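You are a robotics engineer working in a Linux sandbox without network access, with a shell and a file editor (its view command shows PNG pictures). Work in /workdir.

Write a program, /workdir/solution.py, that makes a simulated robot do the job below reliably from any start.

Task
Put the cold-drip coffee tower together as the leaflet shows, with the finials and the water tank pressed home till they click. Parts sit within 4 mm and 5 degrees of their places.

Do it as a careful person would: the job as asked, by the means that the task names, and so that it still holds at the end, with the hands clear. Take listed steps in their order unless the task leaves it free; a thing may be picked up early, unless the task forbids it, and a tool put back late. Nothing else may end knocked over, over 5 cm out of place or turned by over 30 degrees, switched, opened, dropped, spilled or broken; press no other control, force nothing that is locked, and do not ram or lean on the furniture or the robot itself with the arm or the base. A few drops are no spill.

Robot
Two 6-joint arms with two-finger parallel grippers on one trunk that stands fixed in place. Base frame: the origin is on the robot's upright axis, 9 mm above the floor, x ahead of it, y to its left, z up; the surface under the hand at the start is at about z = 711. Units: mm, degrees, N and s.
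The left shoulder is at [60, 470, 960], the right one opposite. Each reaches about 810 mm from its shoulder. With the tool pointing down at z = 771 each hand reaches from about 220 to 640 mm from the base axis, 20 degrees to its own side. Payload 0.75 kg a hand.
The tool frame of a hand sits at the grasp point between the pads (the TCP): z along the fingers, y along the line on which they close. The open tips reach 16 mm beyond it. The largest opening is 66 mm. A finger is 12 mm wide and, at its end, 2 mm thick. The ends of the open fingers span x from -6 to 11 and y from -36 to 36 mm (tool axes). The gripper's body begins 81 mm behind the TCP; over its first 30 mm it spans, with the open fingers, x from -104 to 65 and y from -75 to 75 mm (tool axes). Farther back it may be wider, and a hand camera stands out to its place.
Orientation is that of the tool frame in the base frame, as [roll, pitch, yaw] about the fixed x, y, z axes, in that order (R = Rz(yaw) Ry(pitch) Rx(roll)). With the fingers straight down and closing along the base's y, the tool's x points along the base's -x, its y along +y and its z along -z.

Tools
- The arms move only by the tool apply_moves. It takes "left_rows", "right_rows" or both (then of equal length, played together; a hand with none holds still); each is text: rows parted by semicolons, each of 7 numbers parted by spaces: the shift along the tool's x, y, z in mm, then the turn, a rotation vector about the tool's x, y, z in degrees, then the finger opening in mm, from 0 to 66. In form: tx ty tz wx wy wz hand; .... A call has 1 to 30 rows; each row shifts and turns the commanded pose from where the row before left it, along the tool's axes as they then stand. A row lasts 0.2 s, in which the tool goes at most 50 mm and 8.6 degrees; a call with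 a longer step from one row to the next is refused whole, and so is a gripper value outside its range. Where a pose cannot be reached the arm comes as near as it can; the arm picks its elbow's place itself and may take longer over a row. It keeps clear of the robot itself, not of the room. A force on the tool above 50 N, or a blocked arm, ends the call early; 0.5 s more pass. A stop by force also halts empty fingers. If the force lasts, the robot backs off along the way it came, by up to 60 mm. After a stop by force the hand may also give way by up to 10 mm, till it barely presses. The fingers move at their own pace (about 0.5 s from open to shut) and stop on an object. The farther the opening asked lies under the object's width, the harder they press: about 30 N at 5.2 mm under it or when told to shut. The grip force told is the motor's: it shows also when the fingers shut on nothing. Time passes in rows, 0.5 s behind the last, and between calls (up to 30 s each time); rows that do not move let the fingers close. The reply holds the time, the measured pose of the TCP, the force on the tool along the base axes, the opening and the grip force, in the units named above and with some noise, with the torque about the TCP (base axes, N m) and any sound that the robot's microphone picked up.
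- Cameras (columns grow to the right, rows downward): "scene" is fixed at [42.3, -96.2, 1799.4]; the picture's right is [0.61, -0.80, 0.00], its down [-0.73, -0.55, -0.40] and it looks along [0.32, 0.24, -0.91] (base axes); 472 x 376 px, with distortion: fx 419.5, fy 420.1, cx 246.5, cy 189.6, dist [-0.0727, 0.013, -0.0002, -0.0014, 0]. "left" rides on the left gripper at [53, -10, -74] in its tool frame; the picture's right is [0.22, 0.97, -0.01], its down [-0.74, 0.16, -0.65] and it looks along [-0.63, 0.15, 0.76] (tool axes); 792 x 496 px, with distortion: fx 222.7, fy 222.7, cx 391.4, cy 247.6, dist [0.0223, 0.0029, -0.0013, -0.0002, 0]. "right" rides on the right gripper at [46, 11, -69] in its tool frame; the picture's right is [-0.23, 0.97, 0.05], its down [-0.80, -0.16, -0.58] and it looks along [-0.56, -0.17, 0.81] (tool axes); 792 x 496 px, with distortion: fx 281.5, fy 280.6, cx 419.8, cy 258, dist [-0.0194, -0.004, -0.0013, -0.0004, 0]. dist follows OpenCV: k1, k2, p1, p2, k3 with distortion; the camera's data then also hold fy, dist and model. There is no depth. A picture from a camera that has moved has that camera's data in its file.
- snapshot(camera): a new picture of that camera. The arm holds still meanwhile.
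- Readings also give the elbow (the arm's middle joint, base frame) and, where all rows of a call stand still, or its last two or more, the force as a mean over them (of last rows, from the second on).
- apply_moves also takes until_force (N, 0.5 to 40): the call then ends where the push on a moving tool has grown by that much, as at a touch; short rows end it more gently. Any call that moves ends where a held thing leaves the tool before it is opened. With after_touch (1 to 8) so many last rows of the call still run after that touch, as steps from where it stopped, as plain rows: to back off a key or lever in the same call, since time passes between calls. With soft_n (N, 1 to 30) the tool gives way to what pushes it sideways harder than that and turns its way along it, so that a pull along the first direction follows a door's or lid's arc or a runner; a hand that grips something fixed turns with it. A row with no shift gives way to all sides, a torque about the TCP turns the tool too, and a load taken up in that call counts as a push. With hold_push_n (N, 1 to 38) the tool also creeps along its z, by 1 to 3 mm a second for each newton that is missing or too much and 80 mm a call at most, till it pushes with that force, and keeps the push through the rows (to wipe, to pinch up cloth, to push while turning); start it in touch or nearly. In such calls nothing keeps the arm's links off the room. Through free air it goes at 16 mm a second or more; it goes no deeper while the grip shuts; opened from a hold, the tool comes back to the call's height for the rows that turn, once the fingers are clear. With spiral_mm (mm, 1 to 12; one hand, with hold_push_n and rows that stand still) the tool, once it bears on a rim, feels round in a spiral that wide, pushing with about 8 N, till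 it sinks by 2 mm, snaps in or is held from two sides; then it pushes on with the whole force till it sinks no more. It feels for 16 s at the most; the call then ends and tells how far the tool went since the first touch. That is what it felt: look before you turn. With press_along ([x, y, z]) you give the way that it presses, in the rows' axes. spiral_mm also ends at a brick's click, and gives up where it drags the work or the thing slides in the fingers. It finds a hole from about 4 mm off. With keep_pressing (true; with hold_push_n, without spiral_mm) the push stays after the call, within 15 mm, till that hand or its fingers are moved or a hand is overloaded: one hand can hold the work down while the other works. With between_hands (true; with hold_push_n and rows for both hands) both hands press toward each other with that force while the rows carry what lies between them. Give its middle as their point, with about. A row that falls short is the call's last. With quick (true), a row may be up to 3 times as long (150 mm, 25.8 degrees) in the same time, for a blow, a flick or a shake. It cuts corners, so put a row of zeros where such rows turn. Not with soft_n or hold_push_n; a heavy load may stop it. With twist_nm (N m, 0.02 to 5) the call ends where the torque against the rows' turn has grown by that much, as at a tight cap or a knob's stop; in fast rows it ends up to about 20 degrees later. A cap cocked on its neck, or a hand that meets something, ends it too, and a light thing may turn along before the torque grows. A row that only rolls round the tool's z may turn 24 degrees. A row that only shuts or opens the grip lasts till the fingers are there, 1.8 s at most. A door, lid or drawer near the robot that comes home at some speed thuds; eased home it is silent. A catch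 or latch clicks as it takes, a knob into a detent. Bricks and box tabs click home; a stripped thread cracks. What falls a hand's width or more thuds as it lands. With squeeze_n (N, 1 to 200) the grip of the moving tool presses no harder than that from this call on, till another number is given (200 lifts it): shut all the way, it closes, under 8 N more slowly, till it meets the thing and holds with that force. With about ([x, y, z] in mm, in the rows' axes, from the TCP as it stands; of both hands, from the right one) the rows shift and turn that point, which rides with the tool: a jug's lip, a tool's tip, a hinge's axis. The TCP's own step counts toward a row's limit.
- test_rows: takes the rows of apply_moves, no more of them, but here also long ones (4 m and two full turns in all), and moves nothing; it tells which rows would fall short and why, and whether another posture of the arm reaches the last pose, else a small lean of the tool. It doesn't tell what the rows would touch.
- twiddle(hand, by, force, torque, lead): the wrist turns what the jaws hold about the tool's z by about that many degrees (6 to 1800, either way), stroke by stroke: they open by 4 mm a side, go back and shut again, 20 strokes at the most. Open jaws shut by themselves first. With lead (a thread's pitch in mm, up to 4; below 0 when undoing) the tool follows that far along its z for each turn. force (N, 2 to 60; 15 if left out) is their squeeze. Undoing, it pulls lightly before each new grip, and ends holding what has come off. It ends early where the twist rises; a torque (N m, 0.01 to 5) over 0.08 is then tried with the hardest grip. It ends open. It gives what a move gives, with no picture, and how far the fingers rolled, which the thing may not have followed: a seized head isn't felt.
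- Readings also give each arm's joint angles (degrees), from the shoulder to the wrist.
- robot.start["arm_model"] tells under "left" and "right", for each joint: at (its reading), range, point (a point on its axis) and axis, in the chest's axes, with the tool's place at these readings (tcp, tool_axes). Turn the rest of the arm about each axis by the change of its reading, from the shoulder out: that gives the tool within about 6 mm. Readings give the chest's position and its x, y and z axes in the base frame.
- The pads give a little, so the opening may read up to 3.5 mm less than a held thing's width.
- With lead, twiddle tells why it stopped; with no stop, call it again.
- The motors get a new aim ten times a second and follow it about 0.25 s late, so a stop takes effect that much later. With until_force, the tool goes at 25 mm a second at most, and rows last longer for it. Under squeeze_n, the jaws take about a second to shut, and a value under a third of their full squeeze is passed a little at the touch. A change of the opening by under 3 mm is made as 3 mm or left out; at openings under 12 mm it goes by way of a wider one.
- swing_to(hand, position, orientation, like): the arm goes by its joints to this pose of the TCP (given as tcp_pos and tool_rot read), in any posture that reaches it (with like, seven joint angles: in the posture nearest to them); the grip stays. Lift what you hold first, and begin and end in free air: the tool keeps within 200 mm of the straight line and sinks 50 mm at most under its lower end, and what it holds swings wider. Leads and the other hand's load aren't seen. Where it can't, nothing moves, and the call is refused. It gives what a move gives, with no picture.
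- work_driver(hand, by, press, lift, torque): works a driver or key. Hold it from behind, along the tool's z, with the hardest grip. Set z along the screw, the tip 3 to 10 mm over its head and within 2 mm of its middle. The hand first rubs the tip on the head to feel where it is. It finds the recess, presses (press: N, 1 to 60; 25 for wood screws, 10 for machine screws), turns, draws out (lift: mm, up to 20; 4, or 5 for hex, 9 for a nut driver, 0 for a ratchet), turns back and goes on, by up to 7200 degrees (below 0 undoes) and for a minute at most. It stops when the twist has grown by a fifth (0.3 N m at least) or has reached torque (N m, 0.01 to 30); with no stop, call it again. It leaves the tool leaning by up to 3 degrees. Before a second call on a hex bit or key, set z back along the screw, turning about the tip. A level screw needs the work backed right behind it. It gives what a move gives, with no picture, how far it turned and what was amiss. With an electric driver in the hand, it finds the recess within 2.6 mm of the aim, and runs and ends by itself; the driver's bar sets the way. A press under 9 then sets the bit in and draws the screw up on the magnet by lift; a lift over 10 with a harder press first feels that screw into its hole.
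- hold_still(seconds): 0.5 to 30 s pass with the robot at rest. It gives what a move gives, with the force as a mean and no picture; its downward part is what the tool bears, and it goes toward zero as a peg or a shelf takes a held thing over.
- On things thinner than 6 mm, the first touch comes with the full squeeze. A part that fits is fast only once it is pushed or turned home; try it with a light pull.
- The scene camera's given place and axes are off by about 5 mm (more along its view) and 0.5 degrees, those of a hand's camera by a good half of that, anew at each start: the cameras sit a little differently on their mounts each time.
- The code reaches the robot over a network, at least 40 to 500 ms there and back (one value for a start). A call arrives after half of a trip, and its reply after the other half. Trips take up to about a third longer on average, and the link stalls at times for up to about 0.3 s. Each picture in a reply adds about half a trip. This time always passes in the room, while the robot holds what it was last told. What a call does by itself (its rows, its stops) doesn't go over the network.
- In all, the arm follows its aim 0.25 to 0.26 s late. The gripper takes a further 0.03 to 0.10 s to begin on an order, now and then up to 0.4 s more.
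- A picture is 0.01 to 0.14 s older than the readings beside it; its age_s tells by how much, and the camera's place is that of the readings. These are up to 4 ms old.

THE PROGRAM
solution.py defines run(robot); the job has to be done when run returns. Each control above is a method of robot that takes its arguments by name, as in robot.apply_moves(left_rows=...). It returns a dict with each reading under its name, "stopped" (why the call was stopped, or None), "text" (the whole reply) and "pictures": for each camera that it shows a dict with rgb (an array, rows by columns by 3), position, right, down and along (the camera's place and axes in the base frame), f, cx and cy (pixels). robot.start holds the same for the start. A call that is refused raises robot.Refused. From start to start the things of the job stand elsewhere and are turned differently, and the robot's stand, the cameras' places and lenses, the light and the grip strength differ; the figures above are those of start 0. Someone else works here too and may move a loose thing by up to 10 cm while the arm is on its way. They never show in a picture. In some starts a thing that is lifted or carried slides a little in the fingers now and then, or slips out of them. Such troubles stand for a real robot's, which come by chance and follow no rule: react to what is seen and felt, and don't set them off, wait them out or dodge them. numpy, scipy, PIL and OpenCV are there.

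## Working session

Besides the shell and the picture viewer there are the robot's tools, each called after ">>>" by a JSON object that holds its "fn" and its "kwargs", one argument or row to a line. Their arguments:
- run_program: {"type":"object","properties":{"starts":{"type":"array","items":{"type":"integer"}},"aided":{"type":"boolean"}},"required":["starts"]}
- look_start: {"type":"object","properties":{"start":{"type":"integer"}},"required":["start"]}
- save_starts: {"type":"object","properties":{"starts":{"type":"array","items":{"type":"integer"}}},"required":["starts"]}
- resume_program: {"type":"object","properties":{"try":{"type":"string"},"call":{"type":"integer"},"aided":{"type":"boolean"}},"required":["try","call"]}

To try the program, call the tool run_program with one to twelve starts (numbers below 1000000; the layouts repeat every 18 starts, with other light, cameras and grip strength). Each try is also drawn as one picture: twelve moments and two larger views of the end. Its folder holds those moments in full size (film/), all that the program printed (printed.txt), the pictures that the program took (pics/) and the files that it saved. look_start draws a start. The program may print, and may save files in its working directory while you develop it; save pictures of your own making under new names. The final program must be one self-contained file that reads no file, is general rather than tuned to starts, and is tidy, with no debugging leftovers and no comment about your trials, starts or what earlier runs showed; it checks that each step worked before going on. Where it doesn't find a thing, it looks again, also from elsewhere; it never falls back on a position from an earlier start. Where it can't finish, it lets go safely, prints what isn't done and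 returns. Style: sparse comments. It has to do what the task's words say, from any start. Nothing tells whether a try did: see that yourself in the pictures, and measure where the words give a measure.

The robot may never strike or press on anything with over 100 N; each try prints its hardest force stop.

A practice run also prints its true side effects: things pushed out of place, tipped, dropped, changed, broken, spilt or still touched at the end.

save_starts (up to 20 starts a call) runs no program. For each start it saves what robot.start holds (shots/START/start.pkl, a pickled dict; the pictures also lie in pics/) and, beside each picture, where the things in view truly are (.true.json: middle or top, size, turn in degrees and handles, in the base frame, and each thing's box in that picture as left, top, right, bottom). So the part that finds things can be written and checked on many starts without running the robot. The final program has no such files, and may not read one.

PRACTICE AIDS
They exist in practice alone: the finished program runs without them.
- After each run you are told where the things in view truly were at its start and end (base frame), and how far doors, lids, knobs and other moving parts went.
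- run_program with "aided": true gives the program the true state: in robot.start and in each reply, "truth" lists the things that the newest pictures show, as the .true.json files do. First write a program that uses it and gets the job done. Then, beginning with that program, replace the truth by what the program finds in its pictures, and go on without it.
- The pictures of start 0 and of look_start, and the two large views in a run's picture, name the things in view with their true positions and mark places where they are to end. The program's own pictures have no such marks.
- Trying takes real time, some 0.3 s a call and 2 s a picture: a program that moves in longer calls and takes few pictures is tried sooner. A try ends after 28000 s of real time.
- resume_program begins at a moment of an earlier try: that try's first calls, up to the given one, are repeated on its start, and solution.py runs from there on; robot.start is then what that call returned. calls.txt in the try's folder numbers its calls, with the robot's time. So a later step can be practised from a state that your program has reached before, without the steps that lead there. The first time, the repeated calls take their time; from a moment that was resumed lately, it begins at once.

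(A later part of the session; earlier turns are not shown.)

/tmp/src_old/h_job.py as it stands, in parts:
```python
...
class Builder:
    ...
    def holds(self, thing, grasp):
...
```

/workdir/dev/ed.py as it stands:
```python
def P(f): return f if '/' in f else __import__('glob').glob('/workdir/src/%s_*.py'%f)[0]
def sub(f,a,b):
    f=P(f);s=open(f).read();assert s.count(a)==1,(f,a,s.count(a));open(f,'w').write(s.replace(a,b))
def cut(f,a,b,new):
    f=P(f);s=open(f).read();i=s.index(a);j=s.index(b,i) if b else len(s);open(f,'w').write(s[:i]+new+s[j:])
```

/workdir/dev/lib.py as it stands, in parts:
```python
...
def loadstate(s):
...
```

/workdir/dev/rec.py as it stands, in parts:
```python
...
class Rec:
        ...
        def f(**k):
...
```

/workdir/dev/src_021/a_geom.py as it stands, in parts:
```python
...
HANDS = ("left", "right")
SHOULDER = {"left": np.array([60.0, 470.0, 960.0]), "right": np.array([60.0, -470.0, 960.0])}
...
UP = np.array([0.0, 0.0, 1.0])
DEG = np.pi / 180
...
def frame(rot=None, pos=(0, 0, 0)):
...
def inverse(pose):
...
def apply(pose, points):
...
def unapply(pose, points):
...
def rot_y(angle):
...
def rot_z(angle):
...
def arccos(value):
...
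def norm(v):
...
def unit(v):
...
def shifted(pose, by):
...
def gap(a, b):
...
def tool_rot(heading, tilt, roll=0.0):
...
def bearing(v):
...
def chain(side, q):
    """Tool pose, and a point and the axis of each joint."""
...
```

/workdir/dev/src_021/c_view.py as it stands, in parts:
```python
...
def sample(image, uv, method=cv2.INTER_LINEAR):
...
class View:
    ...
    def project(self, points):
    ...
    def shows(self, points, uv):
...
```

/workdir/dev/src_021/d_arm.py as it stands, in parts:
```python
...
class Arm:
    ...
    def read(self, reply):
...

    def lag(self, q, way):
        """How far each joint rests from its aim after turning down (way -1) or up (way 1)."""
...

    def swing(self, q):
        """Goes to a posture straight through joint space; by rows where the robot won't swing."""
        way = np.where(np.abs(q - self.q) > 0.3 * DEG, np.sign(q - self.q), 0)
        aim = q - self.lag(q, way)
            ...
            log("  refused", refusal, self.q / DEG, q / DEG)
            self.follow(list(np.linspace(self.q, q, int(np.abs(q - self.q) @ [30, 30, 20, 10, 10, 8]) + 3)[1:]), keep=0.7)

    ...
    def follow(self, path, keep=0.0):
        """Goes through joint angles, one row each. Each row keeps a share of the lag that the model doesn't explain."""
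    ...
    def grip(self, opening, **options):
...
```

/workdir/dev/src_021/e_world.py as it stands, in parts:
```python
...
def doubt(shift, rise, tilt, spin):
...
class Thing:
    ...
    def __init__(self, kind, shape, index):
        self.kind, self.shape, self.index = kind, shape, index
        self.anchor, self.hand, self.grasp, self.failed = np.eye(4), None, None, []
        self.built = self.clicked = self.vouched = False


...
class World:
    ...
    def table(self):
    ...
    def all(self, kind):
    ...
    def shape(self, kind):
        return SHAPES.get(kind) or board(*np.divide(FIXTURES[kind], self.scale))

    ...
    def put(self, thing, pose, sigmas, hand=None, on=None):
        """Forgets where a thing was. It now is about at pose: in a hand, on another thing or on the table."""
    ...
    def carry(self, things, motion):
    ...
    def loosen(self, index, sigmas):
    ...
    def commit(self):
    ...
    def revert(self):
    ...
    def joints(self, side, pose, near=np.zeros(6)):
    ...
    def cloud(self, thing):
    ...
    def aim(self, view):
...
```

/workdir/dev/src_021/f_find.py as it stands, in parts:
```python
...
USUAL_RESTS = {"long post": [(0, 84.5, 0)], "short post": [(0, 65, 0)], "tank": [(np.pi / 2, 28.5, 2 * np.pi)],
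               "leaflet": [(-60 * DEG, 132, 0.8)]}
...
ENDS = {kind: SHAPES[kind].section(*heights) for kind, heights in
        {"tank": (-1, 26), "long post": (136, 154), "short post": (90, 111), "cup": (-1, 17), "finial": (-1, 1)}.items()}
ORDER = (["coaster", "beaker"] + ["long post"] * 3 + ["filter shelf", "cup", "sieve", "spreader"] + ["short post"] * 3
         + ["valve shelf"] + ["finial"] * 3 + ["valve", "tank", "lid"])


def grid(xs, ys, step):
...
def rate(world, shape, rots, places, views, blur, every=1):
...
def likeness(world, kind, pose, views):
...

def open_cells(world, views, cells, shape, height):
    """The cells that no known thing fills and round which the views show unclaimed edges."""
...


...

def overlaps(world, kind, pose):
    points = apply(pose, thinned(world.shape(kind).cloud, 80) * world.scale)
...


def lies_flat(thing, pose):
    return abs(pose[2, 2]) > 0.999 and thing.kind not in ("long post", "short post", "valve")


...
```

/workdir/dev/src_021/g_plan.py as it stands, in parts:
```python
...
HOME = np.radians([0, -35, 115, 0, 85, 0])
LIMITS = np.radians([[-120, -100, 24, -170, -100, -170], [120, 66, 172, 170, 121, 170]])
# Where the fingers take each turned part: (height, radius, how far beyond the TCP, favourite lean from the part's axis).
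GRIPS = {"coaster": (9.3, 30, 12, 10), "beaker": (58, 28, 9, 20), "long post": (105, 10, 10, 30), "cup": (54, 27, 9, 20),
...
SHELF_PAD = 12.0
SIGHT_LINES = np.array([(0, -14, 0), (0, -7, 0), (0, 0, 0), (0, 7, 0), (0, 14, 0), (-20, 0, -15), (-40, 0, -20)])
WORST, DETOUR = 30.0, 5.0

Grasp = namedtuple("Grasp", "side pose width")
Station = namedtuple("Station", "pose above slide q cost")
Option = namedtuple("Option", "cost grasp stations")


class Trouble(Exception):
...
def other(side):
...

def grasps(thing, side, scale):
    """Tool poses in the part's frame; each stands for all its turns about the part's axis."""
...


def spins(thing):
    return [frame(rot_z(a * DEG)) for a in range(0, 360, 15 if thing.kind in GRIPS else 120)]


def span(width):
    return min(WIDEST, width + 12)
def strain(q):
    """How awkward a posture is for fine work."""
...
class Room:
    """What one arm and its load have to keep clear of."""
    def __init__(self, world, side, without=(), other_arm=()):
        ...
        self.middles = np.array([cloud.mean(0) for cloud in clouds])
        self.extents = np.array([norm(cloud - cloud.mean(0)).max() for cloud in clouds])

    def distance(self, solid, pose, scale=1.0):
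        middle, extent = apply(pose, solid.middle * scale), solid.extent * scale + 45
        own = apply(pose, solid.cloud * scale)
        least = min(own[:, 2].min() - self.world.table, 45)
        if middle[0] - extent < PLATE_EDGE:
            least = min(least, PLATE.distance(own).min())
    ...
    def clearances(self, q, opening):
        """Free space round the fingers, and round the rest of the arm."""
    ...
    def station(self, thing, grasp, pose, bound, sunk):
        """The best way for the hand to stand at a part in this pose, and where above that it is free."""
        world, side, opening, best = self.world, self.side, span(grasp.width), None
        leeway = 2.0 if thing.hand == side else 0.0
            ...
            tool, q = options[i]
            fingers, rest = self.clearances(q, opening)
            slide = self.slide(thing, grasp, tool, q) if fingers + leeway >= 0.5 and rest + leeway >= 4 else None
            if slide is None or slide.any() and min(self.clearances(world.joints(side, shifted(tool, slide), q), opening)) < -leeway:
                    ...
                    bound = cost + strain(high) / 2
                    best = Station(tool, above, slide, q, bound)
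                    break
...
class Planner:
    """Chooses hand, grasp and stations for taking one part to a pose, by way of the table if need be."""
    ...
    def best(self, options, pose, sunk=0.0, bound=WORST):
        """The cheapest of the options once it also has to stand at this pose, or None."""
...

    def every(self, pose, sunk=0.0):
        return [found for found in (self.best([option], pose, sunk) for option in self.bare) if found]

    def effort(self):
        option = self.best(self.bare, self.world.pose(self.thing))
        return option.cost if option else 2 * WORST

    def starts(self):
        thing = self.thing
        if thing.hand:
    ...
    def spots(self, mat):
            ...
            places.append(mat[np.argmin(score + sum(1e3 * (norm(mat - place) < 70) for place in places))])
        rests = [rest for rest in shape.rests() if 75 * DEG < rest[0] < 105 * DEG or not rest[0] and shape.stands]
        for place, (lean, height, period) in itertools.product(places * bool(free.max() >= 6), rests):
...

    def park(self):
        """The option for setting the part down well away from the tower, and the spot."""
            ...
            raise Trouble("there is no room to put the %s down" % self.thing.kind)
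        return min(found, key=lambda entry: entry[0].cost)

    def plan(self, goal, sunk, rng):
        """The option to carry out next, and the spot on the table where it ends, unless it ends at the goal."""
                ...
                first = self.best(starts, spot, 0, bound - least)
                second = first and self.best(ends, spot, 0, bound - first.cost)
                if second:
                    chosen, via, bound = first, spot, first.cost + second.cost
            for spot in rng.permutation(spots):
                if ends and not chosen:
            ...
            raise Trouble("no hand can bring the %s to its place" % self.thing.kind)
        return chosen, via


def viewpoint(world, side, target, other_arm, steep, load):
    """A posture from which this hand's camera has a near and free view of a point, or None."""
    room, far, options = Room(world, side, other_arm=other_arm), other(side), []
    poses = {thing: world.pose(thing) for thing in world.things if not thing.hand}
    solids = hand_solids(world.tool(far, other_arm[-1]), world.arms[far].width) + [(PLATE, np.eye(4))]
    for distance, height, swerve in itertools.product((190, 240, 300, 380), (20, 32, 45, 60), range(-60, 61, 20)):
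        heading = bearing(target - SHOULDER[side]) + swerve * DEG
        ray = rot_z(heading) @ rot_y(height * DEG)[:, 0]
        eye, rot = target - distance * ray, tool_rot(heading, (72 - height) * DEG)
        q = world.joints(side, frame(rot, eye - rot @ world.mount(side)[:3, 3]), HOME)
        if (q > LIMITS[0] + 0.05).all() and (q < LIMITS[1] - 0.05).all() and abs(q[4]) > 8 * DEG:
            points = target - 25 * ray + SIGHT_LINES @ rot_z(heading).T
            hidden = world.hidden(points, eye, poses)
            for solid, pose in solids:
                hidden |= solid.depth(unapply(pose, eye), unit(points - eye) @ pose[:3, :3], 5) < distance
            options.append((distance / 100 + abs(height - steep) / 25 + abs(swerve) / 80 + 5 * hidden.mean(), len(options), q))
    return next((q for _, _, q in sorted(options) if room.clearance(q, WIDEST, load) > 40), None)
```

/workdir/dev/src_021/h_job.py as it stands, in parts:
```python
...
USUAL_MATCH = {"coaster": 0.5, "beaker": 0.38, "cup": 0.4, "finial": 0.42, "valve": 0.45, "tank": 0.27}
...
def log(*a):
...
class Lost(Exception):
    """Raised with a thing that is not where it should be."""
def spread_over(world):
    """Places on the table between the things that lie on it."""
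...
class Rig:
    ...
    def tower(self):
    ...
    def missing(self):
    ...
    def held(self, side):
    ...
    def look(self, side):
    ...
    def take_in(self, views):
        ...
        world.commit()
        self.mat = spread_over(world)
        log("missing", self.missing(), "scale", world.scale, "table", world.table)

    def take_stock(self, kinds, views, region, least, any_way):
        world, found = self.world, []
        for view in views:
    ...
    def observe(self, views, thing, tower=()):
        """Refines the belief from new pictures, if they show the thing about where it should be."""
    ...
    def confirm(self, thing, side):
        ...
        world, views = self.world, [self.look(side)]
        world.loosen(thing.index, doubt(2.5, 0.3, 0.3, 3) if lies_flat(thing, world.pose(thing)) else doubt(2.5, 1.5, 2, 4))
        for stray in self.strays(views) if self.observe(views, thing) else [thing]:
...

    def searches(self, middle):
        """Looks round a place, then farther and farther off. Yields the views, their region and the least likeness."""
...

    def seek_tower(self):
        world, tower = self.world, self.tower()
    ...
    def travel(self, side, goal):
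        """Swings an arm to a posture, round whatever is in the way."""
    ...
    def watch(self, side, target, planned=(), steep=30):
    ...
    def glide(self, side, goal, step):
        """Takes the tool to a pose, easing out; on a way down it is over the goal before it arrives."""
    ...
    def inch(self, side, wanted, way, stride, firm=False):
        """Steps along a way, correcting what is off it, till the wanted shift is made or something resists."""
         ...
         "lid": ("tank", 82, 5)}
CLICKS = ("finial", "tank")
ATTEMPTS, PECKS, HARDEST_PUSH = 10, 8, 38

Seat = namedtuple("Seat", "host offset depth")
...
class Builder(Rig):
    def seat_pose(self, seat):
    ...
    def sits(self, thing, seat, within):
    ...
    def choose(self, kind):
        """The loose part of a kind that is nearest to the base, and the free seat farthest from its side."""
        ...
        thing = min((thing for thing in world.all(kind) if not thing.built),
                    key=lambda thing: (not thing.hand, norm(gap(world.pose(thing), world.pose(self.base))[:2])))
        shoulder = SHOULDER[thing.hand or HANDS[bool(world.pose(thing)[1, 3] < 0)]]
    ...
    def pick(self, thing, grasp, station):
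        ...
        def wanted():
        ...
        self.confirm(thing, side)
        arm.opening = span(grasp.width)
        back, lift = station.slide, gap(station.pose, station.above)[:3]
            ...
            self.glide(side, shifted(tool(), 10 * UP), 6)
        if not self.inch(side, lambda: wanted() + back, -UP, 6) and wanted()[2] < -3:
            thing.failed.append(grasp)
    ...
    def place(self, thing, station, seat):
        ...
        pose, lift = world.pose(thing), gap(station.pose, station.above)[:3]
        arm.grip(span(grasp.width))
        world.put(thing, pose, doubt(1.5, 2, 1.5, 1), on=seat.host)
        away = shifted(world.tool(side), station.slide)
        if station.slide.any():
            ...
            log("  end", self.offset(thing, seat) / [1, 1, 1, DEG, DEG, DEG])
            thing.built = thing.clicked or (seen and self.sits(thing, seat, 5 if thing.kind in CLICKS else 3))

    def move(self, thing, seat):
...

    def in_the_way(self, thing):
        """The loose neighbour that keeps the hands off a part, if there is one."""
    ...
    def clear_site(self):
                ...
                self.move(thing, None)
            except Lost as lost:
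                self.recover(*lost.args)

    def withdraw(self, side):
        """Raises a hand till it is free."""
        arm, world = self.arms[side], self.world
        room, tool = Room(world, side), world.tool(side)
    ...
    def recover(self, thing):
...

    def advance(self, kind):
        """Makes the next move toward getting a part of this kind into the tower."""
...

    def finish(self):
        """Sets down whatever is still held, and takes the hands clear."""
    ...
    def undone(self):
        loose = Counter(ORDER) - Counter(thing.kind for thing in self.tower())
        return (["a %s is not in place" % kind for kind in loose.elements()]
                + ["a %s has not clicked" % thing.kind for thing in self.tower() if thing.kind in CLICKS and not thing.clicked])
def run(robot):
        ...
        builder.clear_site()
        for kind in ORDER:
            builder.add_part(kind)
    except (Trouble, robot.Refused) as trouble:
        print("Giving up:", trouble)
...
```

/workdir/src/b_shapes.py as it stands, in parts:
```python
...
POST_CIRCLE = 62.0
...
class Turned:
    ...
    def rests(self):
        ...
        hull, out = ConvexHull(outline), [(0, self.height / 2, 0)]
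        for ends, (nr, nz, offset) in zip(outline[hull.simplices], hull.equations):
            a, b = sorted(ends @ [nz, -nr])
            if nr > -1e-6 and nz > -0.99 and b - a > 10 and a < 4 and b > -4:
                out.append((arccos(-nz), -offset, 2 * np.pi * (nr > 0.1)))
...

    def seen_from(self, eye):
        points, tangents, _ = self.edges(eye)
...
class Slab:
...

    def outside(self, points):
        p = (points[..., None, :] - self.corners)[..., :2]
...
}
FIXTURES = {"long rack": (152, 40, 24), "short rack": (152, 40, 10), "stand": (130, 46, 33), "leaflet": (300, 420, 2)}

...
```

```bash
cd /workdir/dev; python3 - <<'E'
exec(open('/workdir/dev/ed.py').read())
# shapes
sub('b','FIXTURES = {"long rack": (152, 40, 24), "short rack": (152, 40, 10), "stand": (130, 46, 33), "leaflet": (300, 420, 2)}',
 'FIXTURES = {"long rack": (151.5, 40.3, 23.5), "short rack": (151.5, 40, 9), "stand": (130.5, 46, 32), "leaflet": (300, 420, 2)}\nPEG = Turned([(0, 0, 0), (4, 0, 1), (4, 20, 1), (0, 20, 0)])')
sub('b','''        for ends, (nr, nz, offset) in zip(outline[hull.simplices], hull.equations):
            a, b = sorted(ends @ [nz, -nr])
            if nr > -1e-6 and nz > -0.99 and b - a > 10 and a < 4 and b > -4:''','''        reversible = np.array_equal(self.profile[::-1, 0], self.profile[:, 0])
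        for ends, (nr, nz, offset) in zip(outline[hull.simplices], hull.equations):
            a, b = sorted(ends @ [nz, -nr])
            if nr > -1e-6 and -0.99 < nz < 1.5 - reversible and b - a > 10 and a < 4 and b > -4:''')
sub('e','board(*np.divide(FIXTURES[kind], self.scale))','board(*np.divide(FIXTURES[kind], self.scale if kind == "leaflet" else 1))')
# arm
cut('d','    def lag(self','        sag = ','''    def stretch(self, q):
        """How far out the elbow, the wrist and the tool stand."""
        pose, points, _ = chain(self.side, q)
        return (np.array([points[2], points[3], pose[:3, 3]]) - points[0]) @ rot_z(q[0])[:, 0]

    def lag(self, q, way):
        """How far each joint rests from its aim after turning down (way -1) or up (way 1)."""
        out = self.stretch(q)
        load = out @ LINK_WEIGHTS
''')
cut('d','    def swing(self','        way = np.where','''    def line_to(self, q):
        return list(np.linspace(self.q, q, int(np.abs(q - self.q) @ [25, 25, 16, 9, 9, 8]) + 3)[1:])

    def swing(self, q):
        """Goes to a posture straight through joint space. Rows lift a stretched arm, which falls behind in a swing."""
        stretched = list(itertools.takewhile(lambda at: self.stretch(at) @ LINK_WEIGHTS > 7, self.line_to(q)))
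        if stretched and q[1] < self.q[1] - 2 * DEG:
            self.follow(stretched, keep=0.7)
            if self.stopped or np.allclose(stretched[-1], q):
                return
''')
sub('d','self.follow(list(np.linspace(self.q, q, int(np.abs(q - self.q) @ [30, 30, 20, 10, 10, 8]) + 3)[1:]), keep=0.7)','self.follow(self.line_to(q), keep=0.7)')
sub('a','STILL = ','LINK_WEIGHTS = np.array([0.0079, 0.0086, 0.0028])\nSTILL = ')
# finding
cut('f','def open_cells','def overlaps','''def relief(world, ceiling):
    """A function for the height of the table beneath points, with whatever lies on it up to a ceiling."""
    points = np.vstack([world.cloud(thing) for thing in world.things])
    points = points[points[:, 2] < world.table + ceiling]
    heights = np.full((400, 800), world.table, np.float32)

    def cells(p):
        return (p[..., 0] / 3).astype(int).clip(0, 399), (p[..., 1] / 3 + 400).astype(int).clip(0, 799)

    np.maximum.at(heights, cells(points), points[:, 2])
    heights = cv2.morphologyEx(heights, cv2.MORPH_CLOSE, np.ones((3, 3), np.uint8))
    return lambda p: heights[cells(p)]


def open_cells(world, views, points, shape):
    """Those of a grid of points that no known thing fills and round which the views show unclaimed edges."""
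    total, weight = np.zeros((2,) + points.shape[:2])
    for view in views:
        uv = view.project(points)
        seen = view.shows(points, uv) * np.minimum(1, view.focal[0] / norm(points - view.eye)) ** 2
        total += sample(view.busy(), uv / 4) * seen
        weight += seen
    busy = gaussian_filter(total / (weight + 0.3), 0.6 * shape.extent / (points[0, 1, 1] - points[0, 0, 1])).ravel()
    points = points.reshape(-1, 3)
    for thing in world.things:
        if not thing.hand:
            busy[thing.shape.distance(unapply(world.pose(thing), points) / world.scale) < 0] = 0
    return points[busy >= min(0.13, busy.max())]


class Resting:
    """Poses of a shape that rests one way, as rows of x, y, heading, rise and two tilts."""

    def __init__(self, world, shape, rest):
        self.world, self.shape = world, shape
        self.lean, self.height, self.period = rest

    def poses(self, rows):
        rots = Rotation.from_euler("xyz", rows[:, [4, 5, 2]]).as_matrix() @ rot_y(self.lean)
        return rots, rows[:, [0, 1, 3]] + (self.height * UP - rots @ self.shape.middle) * self.world.scale + self.world.table * UP

    def scatter(self, middles):
        turns = max(1, int(self.period * self.shape.extent / 12))
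        headings = self.period * (np.arange(turns) / turns - 0.5)
        return np.pad(np.c_[np.tile(middles[:, :2], (turns, 1)), headings.repeat(len(middles))], ((0, 0), (0, 3)))

    def prop(self, rows, ground):
        """Raises the poses that cut into something, and tilts them till they lie lowest."""
        def rise(rows):
            rots, places = self.poses(rows)
            points = thinned(self.shape.cloud, 41) * self.world.scale @ rots.transpose(0, 2, 1) + places[:, None]
            return (ground(points) - points[..., 2]).max(1)

        rises = rise(rows)
        rows = rows[rises >= min(4, rises.max())]
        for step in np.radians([20, 10, 5, 2.5]):
            tilts = np.pad(list(itertools.product((0, -step, step), repeat=2)), ((0, 0), (4, 0)))
            rows = rows + tilts[np.argmin([rise(rows + tilt) + 2 * norm(tilt) for tilt in tilts], 0)]
        rows[:, 3] += rise(rows)
        return rows

    def distinct(self, rows, score, apart, most):
        rows, kept = rows[np.argsort(-score)], []
        while len(rows) and len(kept) < most:
            kept.append(rows[0])
            rows = rows[norm((rows - rows[0])[:, :3] * [1, 1, max(self.shape.extent / 2, 15)]) > apart]
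        return np.array(kept)


def candidates(world, kind, rest, views, region, rng, propped=False):
    """The best poses for a kind of thing that rests a given way in a region: on the table, or on what lies there."""
    shape = world.shape(kind)
    way, ground = Resting(world, shape, rest), relief(world, LOW if propped else 0)
    step, count = 12 if shape.extent > 150 else 8 if way.period else 5, 20 if shape.extent < 20 else 7
    cells = grid(*region, step)
    cells[..., 2] = ground(cells) + way.height * world.scale
    rows = way.scatter(open_cells(world, views, cells, shape))
    if propped:
        rows = np.vstack([way.prop(part, ground) for part in np.array_split(rows, len(rows) // 5000 + 1)])
    rows = rows[np.argsort(-rate(world, shape, *way.poses(rows), views, 5 if way.period else 3, 4))[:1500]]
    rows = way.distinct(rows, rate(world, shape, *way.poses(rows), views, 3), 9, 4 * count)
    freedom = np.r_[1, 1, bool(way.period) / shape.extent, 0.7 * propped, [propped / shape.extent] * 2]
    for blur, scatter in [(3, 2.5)] * (1 + 2 * propped) + [(1.5, 1.2), (1.5, 0.6)]:
        tries = rows[:, None] + np.vstack([np.zeros(6), rng.normal(size=(23, 6)) * scatter * freedom])
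        score = rate(world, shape, *way.poses(tries.reshape(-1, 6)), views, blur).reshape(tries.shape[:2])
        rows = tries[np.arange(len(tries)), score.argmax(1)]
    return [frame(*pose) for pose in zip(*way.poses(way.distinct(rows, score.max(1), 12, count)))]


def ways_to_rest(world, kind, any_way):
    """Pairs of a rest and whether something props the thing up; the usual one first."""
    own = world.shape(kind).rests()
    ways = [(rest, False) for rest in dict.fromkeys(USUAL_RESTS.get(kind, []) + own)] + [(rest, True) for rest in own]
    return ways if any_way and kind in SHAPES else ways[:1]


def claim(world, thing, views, bare=False):
    """Marks the pixels that a thing explains; if bare, only the edges of one that is flat enough to carry others."""
    pose, shape, points = world.pose(thing), thing.shape, world.cloud(thing)
    for view in views:
        world.aim(view)
        ahead = unapply(view.pose, points)[:, 2] > 20
        if bare and shape.radius > 60 and points[:, 2].max() < world.table + LOW:
            eye = unapply(pose, view.eye) / world.scale
            edges, tangents, _ = shape.edges(eye)
            strokes = np.stack([edges - 1.3 * tangents, edges + 1.3 * tangents], 1)[~shape.hides(edges, eye)]
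            strokes = apply(pose, strokes * world.scale)
            strokes = view.project(strokes)[unapply(view.pose, strokes[:, 0])[:, 2] > 20]
            cv2.polylines(view.claimed, list(strokes.round().astype(np.int32)), False, 1, 5)
        elif ahead.sum() > 2:
            hull = cv2.convexHull(view.project(points[ahead]).round().astype(np.int32))
            cv2.fillConvexPoly(view.claimed, hull, 1)
            cv2.polylines(view.claimed, [hull], True, 1, 4)


def claim_all(world, views, bare):
    for view in views:
        view.claimed[:] = 0
    for thing in world.things:
        claim(world, thing, views, bare)


def identify(world, kinds, views, region, rng, least, any_way=False):
    """Yields (kind, pose) for as many of these kinds as it finds, the likeliest first. The caller claims each."""
    kinds, pool = list(kinds), []
    claim_all(world, views, any_way)
    for kind in dict.fromkeys(kinds):
        for rest, propped in ways_to_rest(world, kind, any_way):
            pool += [(likeness(world, kind, pose, views) - 0.06 * propped, kind, pose)
                     for pose in candidates(world, kind, rest, views, region, rng, propped)]
    while pool:
        pool.sort(key=lambda entry: entry[0])
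        score, kind, pose = pool.pop()
        if kind in kinds and score > least and not overlaps(world, kind, pose):
            now = likeness(world, kind, pose, views)
            if now < score - 0.02:
                pool.append((now, kind, pose))
            else:
                kinds.remove(kind)
                yield kind, pose


def rivals(world, thing, views, rng):
    """The other poses in which a thing may lie at about its place."""
    region = world.cloud(thing).mean(0)[:2, None] + np.array([-1, 1]) * (10 + thing.shape.extent / 2)
    world.things.remove(thing)
    claim_all(world, views, True)
    poses = [pose for rest, propped in ways_to_rest(world, thing.kind, True)
             for pose in candidates(world, thing.kind, rest, views, region, rng, propped)[:5 if rest[2] else 2]
             if not overlaps(world, thing.kind, pose)]
    world.things.append(thing)
    return poses


''')
cut('f','def lies_flat','','''def lies_flat(world, thing, pose):
    lean, height = arccos(pose[2, 2]), (pose[2, 3] - world.table) / world.scale + pose[2, :3] @ thing.shape.middle
    return any(abs(lean - rest[0]) < 2.5 * DEG and abs(height - rest[1]) < 1.5 for rest in thing.shape.rests())


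def resting_doubt(world, thing, pose):
    if not lies_flat(world, thing, pose) or thing.kind == "valve":
        return doubt(3, 1.5, 2.5, 4)
    return doubt(3, 0.3, 0.3, 3) if pose[2, 2] > 0.99 else doubt(3, 0.5, 1, 4)


def settle(world, thing, pose):
    """Notes a thing as resting at about this pose."""
    world.put(thing, pose, resting_doubt(world, thing, pose))
''')
sub('f','''["valve", "tank", "lid"])
''','''["valve", "tank", "lid"])
LOW = 40
''')
sub('f',', "cup": (-1, 17), "finial": (-1, 1)}',', "cup": (-1, 17)}')
E
python3 - <<'E'
exec(open("/workdir/dev/lib.py").read())
for k,s in SHAPES.items(): print(k,[(round(r[0]/DEG),round(float(r[1]),1)) for r in s.rests()],s.stands,len(s.cloud))
E
```

```text
base [(0, 12.5), (90, 82.0), (180, 12.5)] True 1458
coaster [(0, 6.0), (90, 30.0)] True 219
beaker [(0, 37.0), (90, 28.0), (180, 37.0)] True 821
long post [(0, 76.5), (90, 10.0)] False 258
filter shelf [(0, 5.0)] True 376
cup [(0, 33.0), (90, 27.0), (180, 33.0)] True 568
sieve [(0, 21.8), (112, 13.4)] True 187
spreader [(0, 8.4), (90, 30.0), (180, 8.4)] True 314
short post [(0, 55.0), (90, 10.0)] False 188
valve shelf [(0, 5.0)] True 364
finial [(0, 8.8), (180, 8.8), (90, 9.0)] True 60
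valve [(0, 24.0), (90, 16.8), (60, 13.6), (180, 24.0)] False 224
tank [(0, 43.5), (90, 28.5), (180, 43.5), (54, 32.2)] False 733
lid [(0, 14.0), (180, 14.0), (143, 14.7)] True 251
```

```bash
cd /workdir/dev; python3 - <<'E'
exec(open('/workdir/dev/ed.py').read())
cut('g','# Where the fingers take','SIGHT_LINES','''# Where the fingers can take each turned part, the usual way first: (height, radius, how far beyond the TCP).
GRIPS = {"coaster": [(9.3, 30, 12), (6, 30, 10)], "beaker": [(58, 28, 9), (35, 28, 11), (12, 28, 11)],
         "long post": [(105, 10, 10), (113, 10, 12), (85, 10, 11), (55, 10, 11), (24, 10, 12), (141, 4, 12)],
         "cup": [(54, 27, 9), (28, 27, 11)], "sieve": [(36.5, 6.5, 11), (18, 3, 11)], "spreader": [(10, 30, 11), (6, 30, 12)],
         "short post": [(73, 10, 10), (80, 10, 12), (55, 10, 11), (32, 10, 11), (9, 10, 12), (100, 4, 12)],
         "finial": [(9, 9, 11)], "valve": [(39, 16.8, 9), (33, 16.8, 12)],
         "tank": [(61, 28.5, 2), (74, 28.5, 9), (40, 28.5, 9)], "lid": [(21, 8, 11), (7.5, 30, 11)]}
# The favourite angle between the fingers and a part's axis, where that isn't 20 degrees.
LEANS = {"coaster": 10, "long post": 30, "sieve": 10, "spreader": 10, "short post": 30, "tank": 60}
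SHELF_PAD, WALL_GAP = 12.0, 40.0
''')
sub('g','"side pose width")','"side pose width pad usual")')
sub('g','"pose above slide q cost")','"pose above slide opening q cost")')
cut('g','def grasps(','def spins','''def holds(thing):
    """Ways to hold a part: (awkwardness, the tool's axes, the point between the pads, width, pad, whether it's usual)."""
    if thing.kind not in GRIPS:
        outer, bore = POST_CIRCLE / 2 + thing.shape.rounding, thing.shape.bore
        places, leans, favourite = [([0, -(outer + bore) / 2, 6.5], outer - bore, SHELF_PAD)], range(-30, 31, 10), 0
    else:
        places = [(UP * height, 2 * radius, pad) for height, radius, pad in GRIPS[thing.kind]]
        leans, favourite = range(0, 171, 10), LEANS.get(thing.kind, 20)
    for (i, place), lean, roll in itertools.product(enumerate(places), leans, (0, np.pi)):
        cost = ((abs(lean) - favourite) / 25) ** 2 + bool(roll and lean) * (0.5 + abs(lean) / 40)
        yield min(cost, 6 + cost / 6) + 3 * bool(i), tool_rot(np.pi * (lean < 0), abs(lean) * DEG, roll), *place, not i
    for roll in (-np.pi / 2, np.pi / 2) * (thing.kind == "finial"):
        yield 12, tool_rot(0, np.pi / 2, roll), thing.shape.middle, thing.shape.height, 12, False


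def grasps(thing, side, scale):
    """Tool poses in the part's frame; each stands for all its turns about the part's axis."""
    for cost, rot, at, width, pad, usual in holds(thing):
        pose = frame(rot, np.multiply(at, scale) - pad * rot[:, 2])
        if min(solid.distance(unapply(pose, thing.shape.cloud * scale)).min() for solid in PALM) > 8:
            failures = sum(old.side == side and norm(gap(old.pose, pose) * [1, 1, 1, 57, 57, 57]) < 15 for old in thing.failed)
            yield Option(cost + 2 * failures, Grasp(side, pose, width * scale, pad, usual), ())


''')
sub('g','''        self.extents = np.array([norm(cloud - cloud.mean(0)).max() for cloud in clouds])
''','''        self.extents = np.array([norm(cloud - cloud.mean(0)).max() for cloud in clouds])
        # The table's top, and the wall behind the leaflet.
        self.bounds = np.r_[UP, -world.table][None]
        for leaflet in world.all("leaflet"):
            front = unit(world.pose(leaflet)[:3, 2] * [1, 1, 0])
            self.bounds = np.vstack([self.bounds, np.r_[front, WALL_GAP - (world.cloud(leaflet) @ front).min()]])
''')
sub('g','min(own[:, 2].min() - self.world.table, 45)','min((own @ self.bounds[:, :3].T + self.bounds[:, 3]).min(), 45)')
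sub('g','''world, side, opening, best = self.world, self.side, span(grasp.width), None''','''world, side, best = self.world, self.side, None''')
sub('g','''            fingers, rest = self.clearances(q, opening)
            slide = self''','''            for opening in (span(grasp.width), span(grasp.width - 6)):
                fingers, rest = self.clearances(q, opening)
                if not -3 < fingers < 1.5:
                    break
                cost += 1.5
            slide = self''')
sub('g','Station(tool, above, slide, q, bound)','Station(tool, above, slide, opening, q, bound)')
cut('g','    def every(self','    def effort','''    def every(self, pose, sunk=0.0):
        """The options that can stand at this pose; unusual ones only if there are few others."""
        found = []
        for usual in (True, False):
            if len(found) < 6:
                found += filter(None, (self.best([option], pose, sunk) for option in self.bare if option.grasp.usual == usual))
        return found

''')
# job
sub('h','''        self.mat = spread_over(world)
''','''        self.mat = spread_over(world)
        for rack, post in itertools.product(world.all("short rack"), world.all("short post")):
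            peg = apply(inverse(world.pose(rack)) @ world.pose(post), PEG.cloud * world.scale) / world.scale
            rack.shape.cloud = np.vstack([rack.shape.cloud, peg[rack.shape.outside(peg) < 0]])
''')
sub('h','''        for view in views:
            view.claimed[:] = 0
        for thing in world.things:
            claim(world, thing, views)
''','')
sub('h','doubt(2.5, 0.3, 0.3, 3) if lies_flat(thing, world.pose(thing)) else doubt(2.5, 1.5, 2, 4))','resting_doubt(world, thing, world.pose(thing)) * 0.8)')
cut('h','    def searches(self','    def seek_tower','''    def looks_at(self, target, steep):
        views = []
        for side in HANDS:
            if norm((target - SHOULDER[side])[:2]) < 800 and self.watch(side, target, steep=steep):
                self.arms[side].rest()
                views.append(self.look(side))
        return views

    def searches(self, middle):
        """Looks round a place, then farther and farther off. Yields the views, their region and the least likeness."""
        views, (x, y) = [], middle[:2]
        ring = [(x - 90, y), (x + 60, y + 110), (x + 60, y - 110)]
        everywhere = grid((300, 700), self.region[1], 240).reshape(-1, 3)[:, :2]
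        for reach, least, spots in ((150, 0.26, [(x, y)]), (300, 0.23, ring), (1500, 0.18, everywhere), (1500, 0.12, [])):
            for spot in spots:
                views += self.looks_at(np.r_[spot, self.world.table], 60)
            yield views, np.clip([(x - reach, x + reach), (y - reach, y + reach)], *np.array(self.region).T[..., None]), least

    def examine(self, thing, views):
        """Settles from close views which way a thing lies, and tells whether it is there at all."""
        world, usual = self.world, USUAL_MATCH.get(thing.kind, 0.6)

        def fit(pose):
            world.revert()
            settle(world, thing, pose)
            share, count = world.fit(views, [thing])[thing]
            return (share - usual / 3) * count * (1 if lies_flat(world, thing, pose) else 0.85), share / usual, count

        poses = [world.pose(thing)] + rivals(world, thing, views, self.rng)
        fits = [fit(pose) for pose in poses]
        log("  examined", thing.kind, *["%d:%.0f/%.2f" % (arccos(p[2, 2]) / DEG, *f[:2]) for f, p in sorted(zip(fits, poses), key=lambda e: -e[0][0])[:8]])
        _, quality, count = fit(poses[fits.index(max(fits))])
        if quality > 0.65 and count > 20:
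            world.commit()
            return True
        world.revert()
        return False

    def seek(self, kind, middle):
        """Finds a thing that is missing, and with it any others that prove to have moved."""
        world = self.world
        for views, region, least in self.searches(middle):
            strays = [thing for thing in self.strays(views) if not thing.built]
            world.things = [thing for thing in world.things if thing not in strays]
            found = self.take_stock([kind] + [thing.kind for thing in strays], views, region, least, True)
            for thing in found + strays:
                thing.vouched = True
                if thing in found and thing.kind in SHAPES:
                    close = [view for steep in (60, 30) for view in self.looks_at(world.cloud(thing).mean(0), steep)]
                    views += close
                    if not self.examine(thing, close or views):
                        world.things.remove(thing)
                elif thing in strays and thing.kind != kind and thing.kind in self.missing():
                    world.things.append(thing)
                log("  stray" if thing in strays else "  found" if thing in world.things else "  false", thing.kind, world.cloud(thing).mean(0) - world.table * UP, world.pose(thing)[:3, 2])
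            if any(thing in found for thing in world.all(kind)):
                return True
            if kind in FIXTURES:
                break
        return False

''')
sub('h','arm.opening = span(grasp.width)','arm.opening = station.opening')
sub('h','and wanted()[2] < -3:','and wanted()[2] < min(-3, grasp.pad - 11):')
sub('h','''        arm.grip(span(grasp.width))
        world.put(thing, pose, doubt(1.5, 2, 1.5, 1), on=seat.host)
''','''        arm.grip(station.opening)
        if seat.host:
            world.put(thing, pose, doubt(1.5, 2, 1.5, 1), on=seat.host)
        else:
            settle(world, thing, seat.offset)
''')
sub('h','self.sits(thing, seat, 5 if thing.kind in CLICKS else 3))','self.sits(thing, seat, TOLERANCES.get(thing.kind, 3)))')
sub('h','CLICKS = ("finial", "tank")\n','CLICKS = ("finial", "tank")\nTOLERANCES = {"beaker": 2.3, "finial": 5, "tank": 5}\n')
sub('h','key=lambda thing: (not thing.hand, norm(','key=lambda thing: (not thing.hand, world.pose(thing)[2, 2] < 0.9,\n                                       norm(')
sub('h','''            except Lost as lost:
                self.recover(*lost.args)

    def withdraw''','''            except Lost as lost:
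                self.recover(*lost.args)
            except Trouble:
                return

    def withdraw''')
E
cat > tq.py <<'E'
"""tq.py state kind n : can parts lying at random places near things be planned?"""
exec(open("/workdir/dev/lib.py").read())
def random_pose(b,t,rng,rest,near):
    w=b.world;others=cKDTree(np.vstack([w.cloud(u) for u in w.things if u is not t]));W=Resting(w,t.shape,rest)
    def P(r): return frame(*[a[0] for a in W.poses(r[None])])
    def d(r): return -1 if overlaps_others(P(r)) else others.query(apply(P(r),t.shape.cloud*w.scale))[0].min()
    def overlaps_others(p):
        c=apply(p,t.shape.cloud*w.scale);return any(u.shape.distance(unapply(w.pose(u),c)/w.scale).min()<.5 for u in w.things if u is not t)
    while 1:
        r=np.r_[near+rng.normal(size=2)*70,rng.uniform(-3.14,3.14),0,0,0]
        if r[0]<220 or d(r)<2: continue
        step=np.r_[rot_z(r[2])[:2,1]*rng.choice([-2,2]),0,0,0,0]
        for _ in range(rng.integers(30)):
            if d(r+step)<0: break
            r=r+step
        return P(r),d(r)
if __name__=='__main__':
  for a in sys.argv[2:]:
    s,kind=a.split('/');rng=np.random.default_rng(3);out=[];t0=time.time()
    for i in range(int(sys.argv[1])):
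        b=loadstate(s);w=b.world;th,seat=b.choose(kind);rests=[r for r in th.shape.rests() if r[0]] or th.shape.rests()
        pose,d=random_pose(b,th,rng,rests[i%len(rests)],(w.pose(th)[:2,3]+w.pose(b.base)[:2,3])/2);settle(w,th,pose);txt='%d@%.0f'%(rests[i%len(rests)][0]/DEG,d)
        for k in range(5):
            try: o,via=Planner(w,th,b.mat).plan(b.seat_pose(seat),seat.depth,b.rng)
            except Trouble:
                st=hasattr(Planner,'stroke') and Planner(w,th,b.mat).stroke()
                if st: txt+=' PUSH%.0f'%norm(st.shift);settle(w,th,shifted(w.pose(th),st.shift));continue
                txt+=' NOPLAN%s'%w.cloud(th).mean(0)[:2].round();break
            txt+=' %s%d%s%s:%.0f'%(o.grasp.side[0],round(arccos(-o.grasp.pose[2,2])/DEG),'u'*int(o.grasp.pose[2,0]>.01),'' if o.grasp.usual else 'p' if o.grasp.width<10 else 'x',o.cost)
            if via is None: break
            settle(w,th,via);txt+='>%d'%(arccos(via[2,2])/DEG)
        out.append(txt)
    print(a,'%.0fs'%(time.time()-t0),' | '.join(out),flush=True)
E
export OMP_NUM_THREADS=1 OPENBLAS_NUM_THREADS=1; (timeout 550 python3 tq.py 10 "021_28:9/short post" "021_21:11/short post" "021_24:2/long post" > /tmp/a.txt 2>&1 & timeout 550 python3 tq.py 6 "021_23:13/finial" 021_22:8/spreader 021_18:16/valve 021_25:7/sieve 021_24:18/lid 021_22:6/cup > /tmp/b.txt 2>&1; wait); cat /tmp/a.txt /tmp/b.txt
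```

```text
021_28:9/short post 39s 90@65 r90:12 | 90@2 l70:9 | 90@2 l70:6 | 90@2 l90ux:20 | 90@3 l90x:16 | 90@9 l60x:8 | 90@2 l100u:16 | 90@4 l70ux:14 | 90@3 l80p:16 | 90@3 l80p:13
021_21:11/short post 37s 90@45 l60p:14 | 90@13 l70p:15 | 90@12 l80:5 | 90@4 l90x:12 | 90@2 NOPLAN[411.  75.] | 90@1 l70x:12 | 90@6 l60:4 | 90@7 l50ux:12 | 90@86 l100:16 | 90@7 NOPLAN[407.  87.]
021_24:2/long post 54s 90@33 r100ux:19>90 r50:4 | 90@2 l90p:18 | 90@4 r70u:9 | 90@13 l80u:16 | 90@9 r50up:11 | 90@4 l120p:21>90 l60u:9 | 90@3 l70x:21 | 90@14 l60up:14 | 90@3 l110p:18>90 r60:5 | 90@17 l90x:21>90 r70p:11
021_23:13/finial 29s 180@6 NOPLAN[ 614. -158.] | 90@65 r90x:17>90 l60:7 | 180@19 l140:23>90 l100:16 | 90@76 r110u:12>90 l50:9 | 180@69 r130u:22>90 l50:9 | 90@85 r110:14>90 l50:9
021_22:8/spreader 27s 90@28 r50:5 | 180@5 r150x:20>90 l50:7 | 90@20 r50:6 | 180@10 r140x:18>90 l50:7 | 90@3 r50:9 | 180@40 r140x:18>90 l50:7
021_18:16/valve 20s 90@34 l80:18 | 60@14 l30u:7 | 180@20 l140:21>90 l80:16 | 90@46 l70u:16 | 60@5 l50x:13 | 180@46 NOPLAN[634. 509.]
021_25:7/sieve 15s 111@112 NOPLAN[ 659. -345.] | 111@5 NOPLAN[ 502. -168.] | 111@3 NOPLAN[ 521. -186.] | 111@3 NOPLAN[479. -96.] | 111@36 NOPLAN[ 538. -162.] | 111@3 NOPLAN[ 510. -179.]
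021_24:18/lid 8s 180@138 NOPLAN[ 575. -298.] | 143@76 NOPLAN[ 427. -131.] | 180@114 NOPLAN[ 462. -165.] | 143@11 NOPLAN[402. -54.] | 180@69 NOPLAN[ 447. -122.] | 143@94 NOPLAN[ 440. -147.]
021_22:6/cup 27s 90@8 l50:7 | 180@14 l130u:15>90 l60:7 | 90@2 l110:17>90 l50:3 | 180@28 l130u:15>90 l60:7 | 90@5 l80u:15 | 180@28 l140:14>90 l60:7
```

```bash
cd /workdir/dev; python3 - <<'E'
exec(open('/workdir/dev/ed.py').read())
sub('g','SHELF_PAD, WALL_GAP','''# Tilts from which these parts drop back on their foot when they are let go on the table.
TILTS = {"sieve": (20, 35), "lid": (25, 45, 60, 73)}
SHELF_PAD, WALL_GAP''')
sub('g','"lid": [(21, 8, 11), (7.5, 30, 11)]','"lid": [(21, 8, 11), (7.5, 30, 11), (7.5, 30, 5)]')
cut('g','        rests = [rest for rest in shape.rests() if 75','    def park','''        ways = [(lean, period) for lean, _, period in shape.rests() if lean or shape.stands]
        ways += [(tilt * DEG, 2 * np.pi) for tilt in TILTS.get(self.thing.kind, ()) if world.pose(self.thing)[2, 2] < 0.9]
        for (lean, period), place in itertools.product(sorted(ways), places * bool(free.max() >= 6)):
            for angle in np.arange(0, period + 1e-6 * (not period), 45 * DEG):
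                rot = rot_z(angle) @ rot_y(lean)
                yield frame(rot, np.r_[(place - rot @ shape.middle * scale)[:2], world.table + shape.depth(lean) * scale])

''')
sub('b','''    def seen_from(self, eye):''','''    def depth(self, lean):
        """How far the solid reaches below the middle of its foot."""
        return (self.profile[:, :2] @ [np.sin(lean), -np.cos(lean)]).max()

    def seen_from(self, eye):''')
sub('b','''    def outside(self, points):''','''    def depth(self, lean):
        return 0.0

    def outside(self, points):''')
sub('g','''def span(width):''','''def landing(world, thing, pose):
    """Where a part comes to rest that is let go on the table in this pose."""
    if lies_flat(world, thing, pose):
        return pose
    slip = unit(pose[:3, 2] * [1, 1, 0]) * (1 - pose[2, 2]) * thing.shape.radius * 0.9
    return frame(None, np.r_[(pose[:3, 3] - slip)[:2], world.table])


def span(width):''')
sub('g','second = first and self.best(ends, spot, 0, bound - first.cost)','second = first and self.best(ends, landing(self.world, self.thing, spot), 0, bound - first.cost)')
sub('g','for spot in rng.permutation(spots):','for spot in sorted(spots, key=lambda spot: 0.1 * rng.random() - spot[2, 2]):')
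sub('g','return min(found, key=lambda entry: entry[0].cost)','return min(found, key=lambda entry: entry[0].cost - 10 * entry[1][2, 2])')
sub('g','''        return chosen, via

''','''        return chosen, via

    def pusher(self, point, way):
        """The best way for shut fingers to come down behind a point and push on: (side, pose, posture, free length)."""
        world, options, best = self.world, [], (None, None, None, 0)
        for side, heading, tilt, roll in itertools.product(HANDS, range(0, 360, 30), (5, 25, 42), range(0, 360, 90)):
            rot = tool_rot(heading * DEG, tilt * DEG, roll * DEG)
            tool = frame(rot, point - 16 * rot[:, 2])
            options.append((strain(world.joints(side, tool, HOME / 2)) + tilt / 20, len(options), side, tool))
        rooms = {side: Room(world, side) for side in HANDS}
        for (cost, _, side, tool), back in itertools.product(sorted(options), (12, 28)):
            if cost > WORST or best[3] == LONGEST_PUSH:
                break
            start, q = shifted(tool, -back * way), world.joints(side, tool, HOME / 2)

            def free(room, by):
                return np.greater(room.clearances(world.joints(side, shifted(start, by), q), 0), (0.5, 4)).all()

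            if all(free(rooms[side], rise * UP) for rise in range(0, 81, 20)):
                lengths = range(0, LONGEST_PUSH + 1, 15)
                far = max(itertools.takewhile(lambda far: free(self.rooms[side], (far + back - 6) * way), lengths), default=0)
                best = max(best, (side, start, q, far), key=lambda option: option[3])
        return best

    def stroke(self):
        """The straight push that leaves the part easiest to take, or None."""
        world, shape = self.world, self.thing.shape
        pose, cloud, others = world.pose(self.thing), world.cloud(self.thing), np.vstack(self.rooms["left"].clouds)
        middle, best, bound = cloud.mean(0), None, WORST
        for angle in bearing(pose[:3, 2]) + np.radians(np.arange(0, 360, 30)):
            way, along = rot_z(angle)[:, 0], (cloud - middle) @ rot_z(angle)
            gaps = [shape.distance(unapply(shifted(pose, far * way), others) / world.scale).min() for far in range(0, LONGEST_PUSH + 1, 5)]
            room = 5 * len(list(itertools.takewhile(lambda free: free > min(gaps[0], 4) - 1.5, gaps[1:])))
            rear = along[np.argmin(along[:, 0] + 3 * np.abs(along[:, 1]))]
            point = np.r_[(middle + rear[0] * way)[:2], max(middle[2] + rear[2] - 8, cloud[:, 2].min() + 4.5).clip(0, cloud[:, 2].min() + 20)]
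            side, start, q, reach = self.pusher(point, way) if room >= 30 else (None, None, None, 0)
            for far in range(30, min(room, reach) + 1, 30):
                after = self.best(self.bare, shifted(pose, far * way), 0, bound - far / 30)
                if after:
                    bound, best = after.cost + far / 30, Stroke(side, start, q, point + (far - 6) * way, far * way)
        return best

''')
sub('g','WORST, DETOUR = 30.0, 5.0','WORST, DETOUR, LONGEST_PUSH = 30.0, 5.0, 90')
sub('g','''"cost grasp stations")
''','''"cost grasp stations")
Stroke = namedtuple("Stroke", "side start q end shift")
''')
sub('h','settle(world, thing, seat.offset)','settle(world, thing, landing(world, thing, seat.offset))')
sub('h','''    def in_the_way(self''','''    def push(self, thing):
        """Slides a part out of a tight spot with shut fingers."""
        world, stroke = self.world, Planner(self.world, thing, self.mat).stroke()
        if not stroke:
            return
        side, start, way = stroke.side, stroke.start, unit(stroke.shift)
        log("  PUSH", side, stroke.shift)
        self.travel(other(side), HOME)
        self.travel(side, world.joints(side, shifted(start, 80 * UP), stroke.q))
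        self.arms[side].grip(0)
        self.glide(side, shifted(start, 35 * UP), 9)
        self.inch(side, lambda: gap(world.tool(side), start)[:3], -UP, 6)
        if gap(world.tool(side), start)[2] > -4:
            self.inch(side, lambda: stroke.end - apply(world.tool(side), 16 * UP), way, 5, firm=True)
            world.carry([thing], frame(None, gap(start, world.tool(side))[:3] * [1, 1, 0]))
        self.glide(side, shifted(world.tool(side), 12 * UP - 5 * way), 4)

    def in_the_way(self''')
cut('h','    def advance(self','    def finish','''    def inspect(self, thing):
        """Makes sure that a part that stands freely in the tower hasn't been knocked out of its place."""
        views = self.looks_at(self.world.cloud(thing).mean(0), 40)
        self.world.loosen(thing.index, doubt(3, 0.2, 0.3, 1))
        seen = not views or self.observe(views, thing, self.tower())
        log("  inspected", self.offset(thing, thing.seat)[:3])
        thing.built = seen and self.sits(thing, thing.seat, TOLERANCES[thing.kind] + 0.5)
        if not seen:
            raise Lost(thing)

    def advance(self, kind):
        """Makes the next move toward getting a part of this kind into the tower."""
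        if all(thing.built for thing in self.world.all(kind)) and not self.seek(kind, self.world.pose(self.base)[:3, 3]):
            raise Trouble("the %s is nowhere in sight" % kind)
        thing, seat = self.choose(kind)
        mover = self.held("left") or self.held("right") or self.in_the_way(thing) or thing
        regrasp = mover.hand and any(grasp is mover.grasp for grasp in mover.failed)
        try:
            self.move(mover, seat if mover is thing and not regrasp else None)
        except Trouble as trouble:
            log("  TROUBLE", trouble)
            if mover.vouched and not mover.hand:
                with contextlib.suppress(Trouble):
                    self.push(mover)
            raise Lost(mover) from trouble

    def loose(self):
        return list((Counter(ORDER) - Counter(thing.kind for thing in self.tower())).elements())

    def build(self):
        attempts, shaken = Counter(), False
        for loose in iter(self.loose, []):
            attempts[len(loose)] += 1
            if attempts[len(loose)] > ATTEMPTS:
                raise Trouble("the %s does not go into its place" % loose[0])
            try:
                # Till the filter shelf is on, whatever falls can hit the beaker.
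                if "filter shelf" in loose[:4 if shaken else 1] and not any(map(self.held, HANDS)):
                    self.inspect(*self.world.all("beaker"))
                shaken = False
                self.advance(self.loose()[0])
            except Lost as lost:
                shaken = True
                self.recover(*lost.args)

''')
sub('h','''        loose = Counter(ORDER) - Counter(thing.kind for thing in self.tower())
        return (["a %s is not in place" % kind for kind in loose.elements()]''','''        return (["a %s is not in place" % kind for kind in self.loose()]''')
sub('h','''        for kind in ORDER:
            builder.add_part(kind)
''','''        builder.build()
''')
sub('h','''            thing.built = thing.clicked or''','''            thing.seat = seat
            thing.built = thing.clicked or''')
sub('e','self.anchor, self.hand, self.grasp, self.failed = np.eye(4), None, None, []','self.anchor, self.failed = np.eye(4), []\n        self.hand = self.grasp = self.seat = None')
sub('h','ATTEMPTS, PECKS, HARDEST_PUSH = 10,','ATTEMPTS, PECKS, HARDEST_PUSH = 14,')
E
export OMP_NUM_THREADS=1 OPENBLAS_NUM_THREADS=1; (timeout 550 python3 tq.py 14 "021_21:11/short post" 021_21:11/finial 021_21:11/tank > /tmp/a.txt 2>&1 & timeout 550 python3 tq.py 6 021_25:7/sieve 021_24:18/lid "021_23:13/finial" 021_18:16/valve 021_18:7/sieve 021_18:18/lid > /tmp/b.txt 2>&1; wait); cat /tmp/a.txt /tmp/b.txt
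```

```text
021_21:11/short post 123s 90@45 l60p:14 | 90@13 l70p:15 | 90@12 l80:5 | 90@4 l90x:12 | 90@2 PUSH90 l90up:25 | 90@1 l70x:12 | 90@6 l60:4 | 90@7 l50ux:12 | 90@86 l100:16 | 90@7 PUSH30 l100p:22 | 90@2 PUSH90 l90:11 | 90@1 l70:5 | 90@15 l100p:15 | 90@106 NOPLAN[192. 189.]
021_21:11/finial 143s 180@29 r130u:20>90 r60:6 | 90@37 PUSH60 l100:16 | 180@28 l150:16>180 l140:20>90 l100:18 | 90@71 l110u:15>90 l90u:17 | 180@26 l150:16>180 l140:20>90 l100:18 | 90@40 l100:17 | 180@35 r140:20>90 r60:6 | 90@32 l90x:19>90 l50:6 | 180@71 r150:18>180 r130u:19>90 r60:6 | 90@55 PUSH90 r90:11 | 180@52 l140:20>90 l100:18 | 90@23 PUSH60 r110u:16 | 180@3 PUSH30 l160u:21>180 r130u:19>90 r60:6 | 90@20 l100u:19
021_21:11/tank 33s 90@33 l50:4 | 180@148 l140:12>90 l60:1 | 54@16 l60:1 | 90@18 l110:10>54 l60:1 | 180@38 l140:10>90 l60:1 | 54@3 l70:3 | 90@46 l60:3 | 180@25 l140:13>90 l60:1 | 54@3 l60:2 | 90@36 l70:3 | 180@3 l130ux:16>90 l60:1 | 54@1 l50u:4 | 90@26 l60:2 | 180@2 l140:11>90 l60:1
021_25:7/sieve 87s 111@112 r90p:16>35 l30:7 | 111@5 r100:18>35 l30:7 | 111@3 r120p:16>111 r70up:14>35 r30:7 | 111@3 r130p:21>111 r70up:14>35 r30:7 | 111@36 r80:12>19 l30:11 | 111@3 r110p:16>111 r70up:14>35 r30:7
021_24:18/lid 73s 180@138 r150:15>143 r100:17 | 143@76 r130:12>73 r50:3 | 180@114 r150:15>143 r100:17 | 143@11 r160x:17>143 r100:17 | 180@69 r150:15>143 r100:17 | 143@94 r130:12>73 r50:3
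021_23:13/finial 42s 180@6 r150u:18>180 r130u:19>90 l50:9 | 90@65 r90x:17>90 l60:7 | 180@19 l140:23>90 l100:16 | 90@76 r110u:12>90 l50:9 | 180@69 r130u:22>90 l50:9 | 90@85 r110:14>90 l50:9
021_18:16/valve 34s 90@34 l80:18 | 60@14 l30u:7 | 180@20 l140:21>90 r50:5>60 l30:3 | 90@46 l70u:16 | 60@5 l50x:13 | 180@46 l160:18>180 r140:17>90 l60u:9
021_18:7/sieve 129s 111@26 l110p:24>111 l110p:21>111 r60up:15>35 l40u:4>35 l40u:4>35 | 111@15 l110p:24>111 l110p:21>111 r60up:15>35 l40u:4>35 l40u:4>35 | 111@6 l110p:17>111 l110p:21>111 r60up:15>35 l40u:4>35 l40u:4>35 | 111@76 l100:12>35 r20:3>0 l0:2 | 111@14 l90p:22>35 r20:3>0 l0:2 | 111@40 l130u:20>111 r90:15>35 l20u:9
021_18:18/lid 81s 180@247 r160:16>143 r110:11>59 l40u:3 | 143@154 r130:13>73 l50u:5 | 180@185 r160:16>143 r110:11>59 l40u:3 | 143@91 l120u:22>73 l90:12 | 180@143 r160:16>143 r110:11>59 l40u:3 | 143@170 r130:13>73 l50u:5
```

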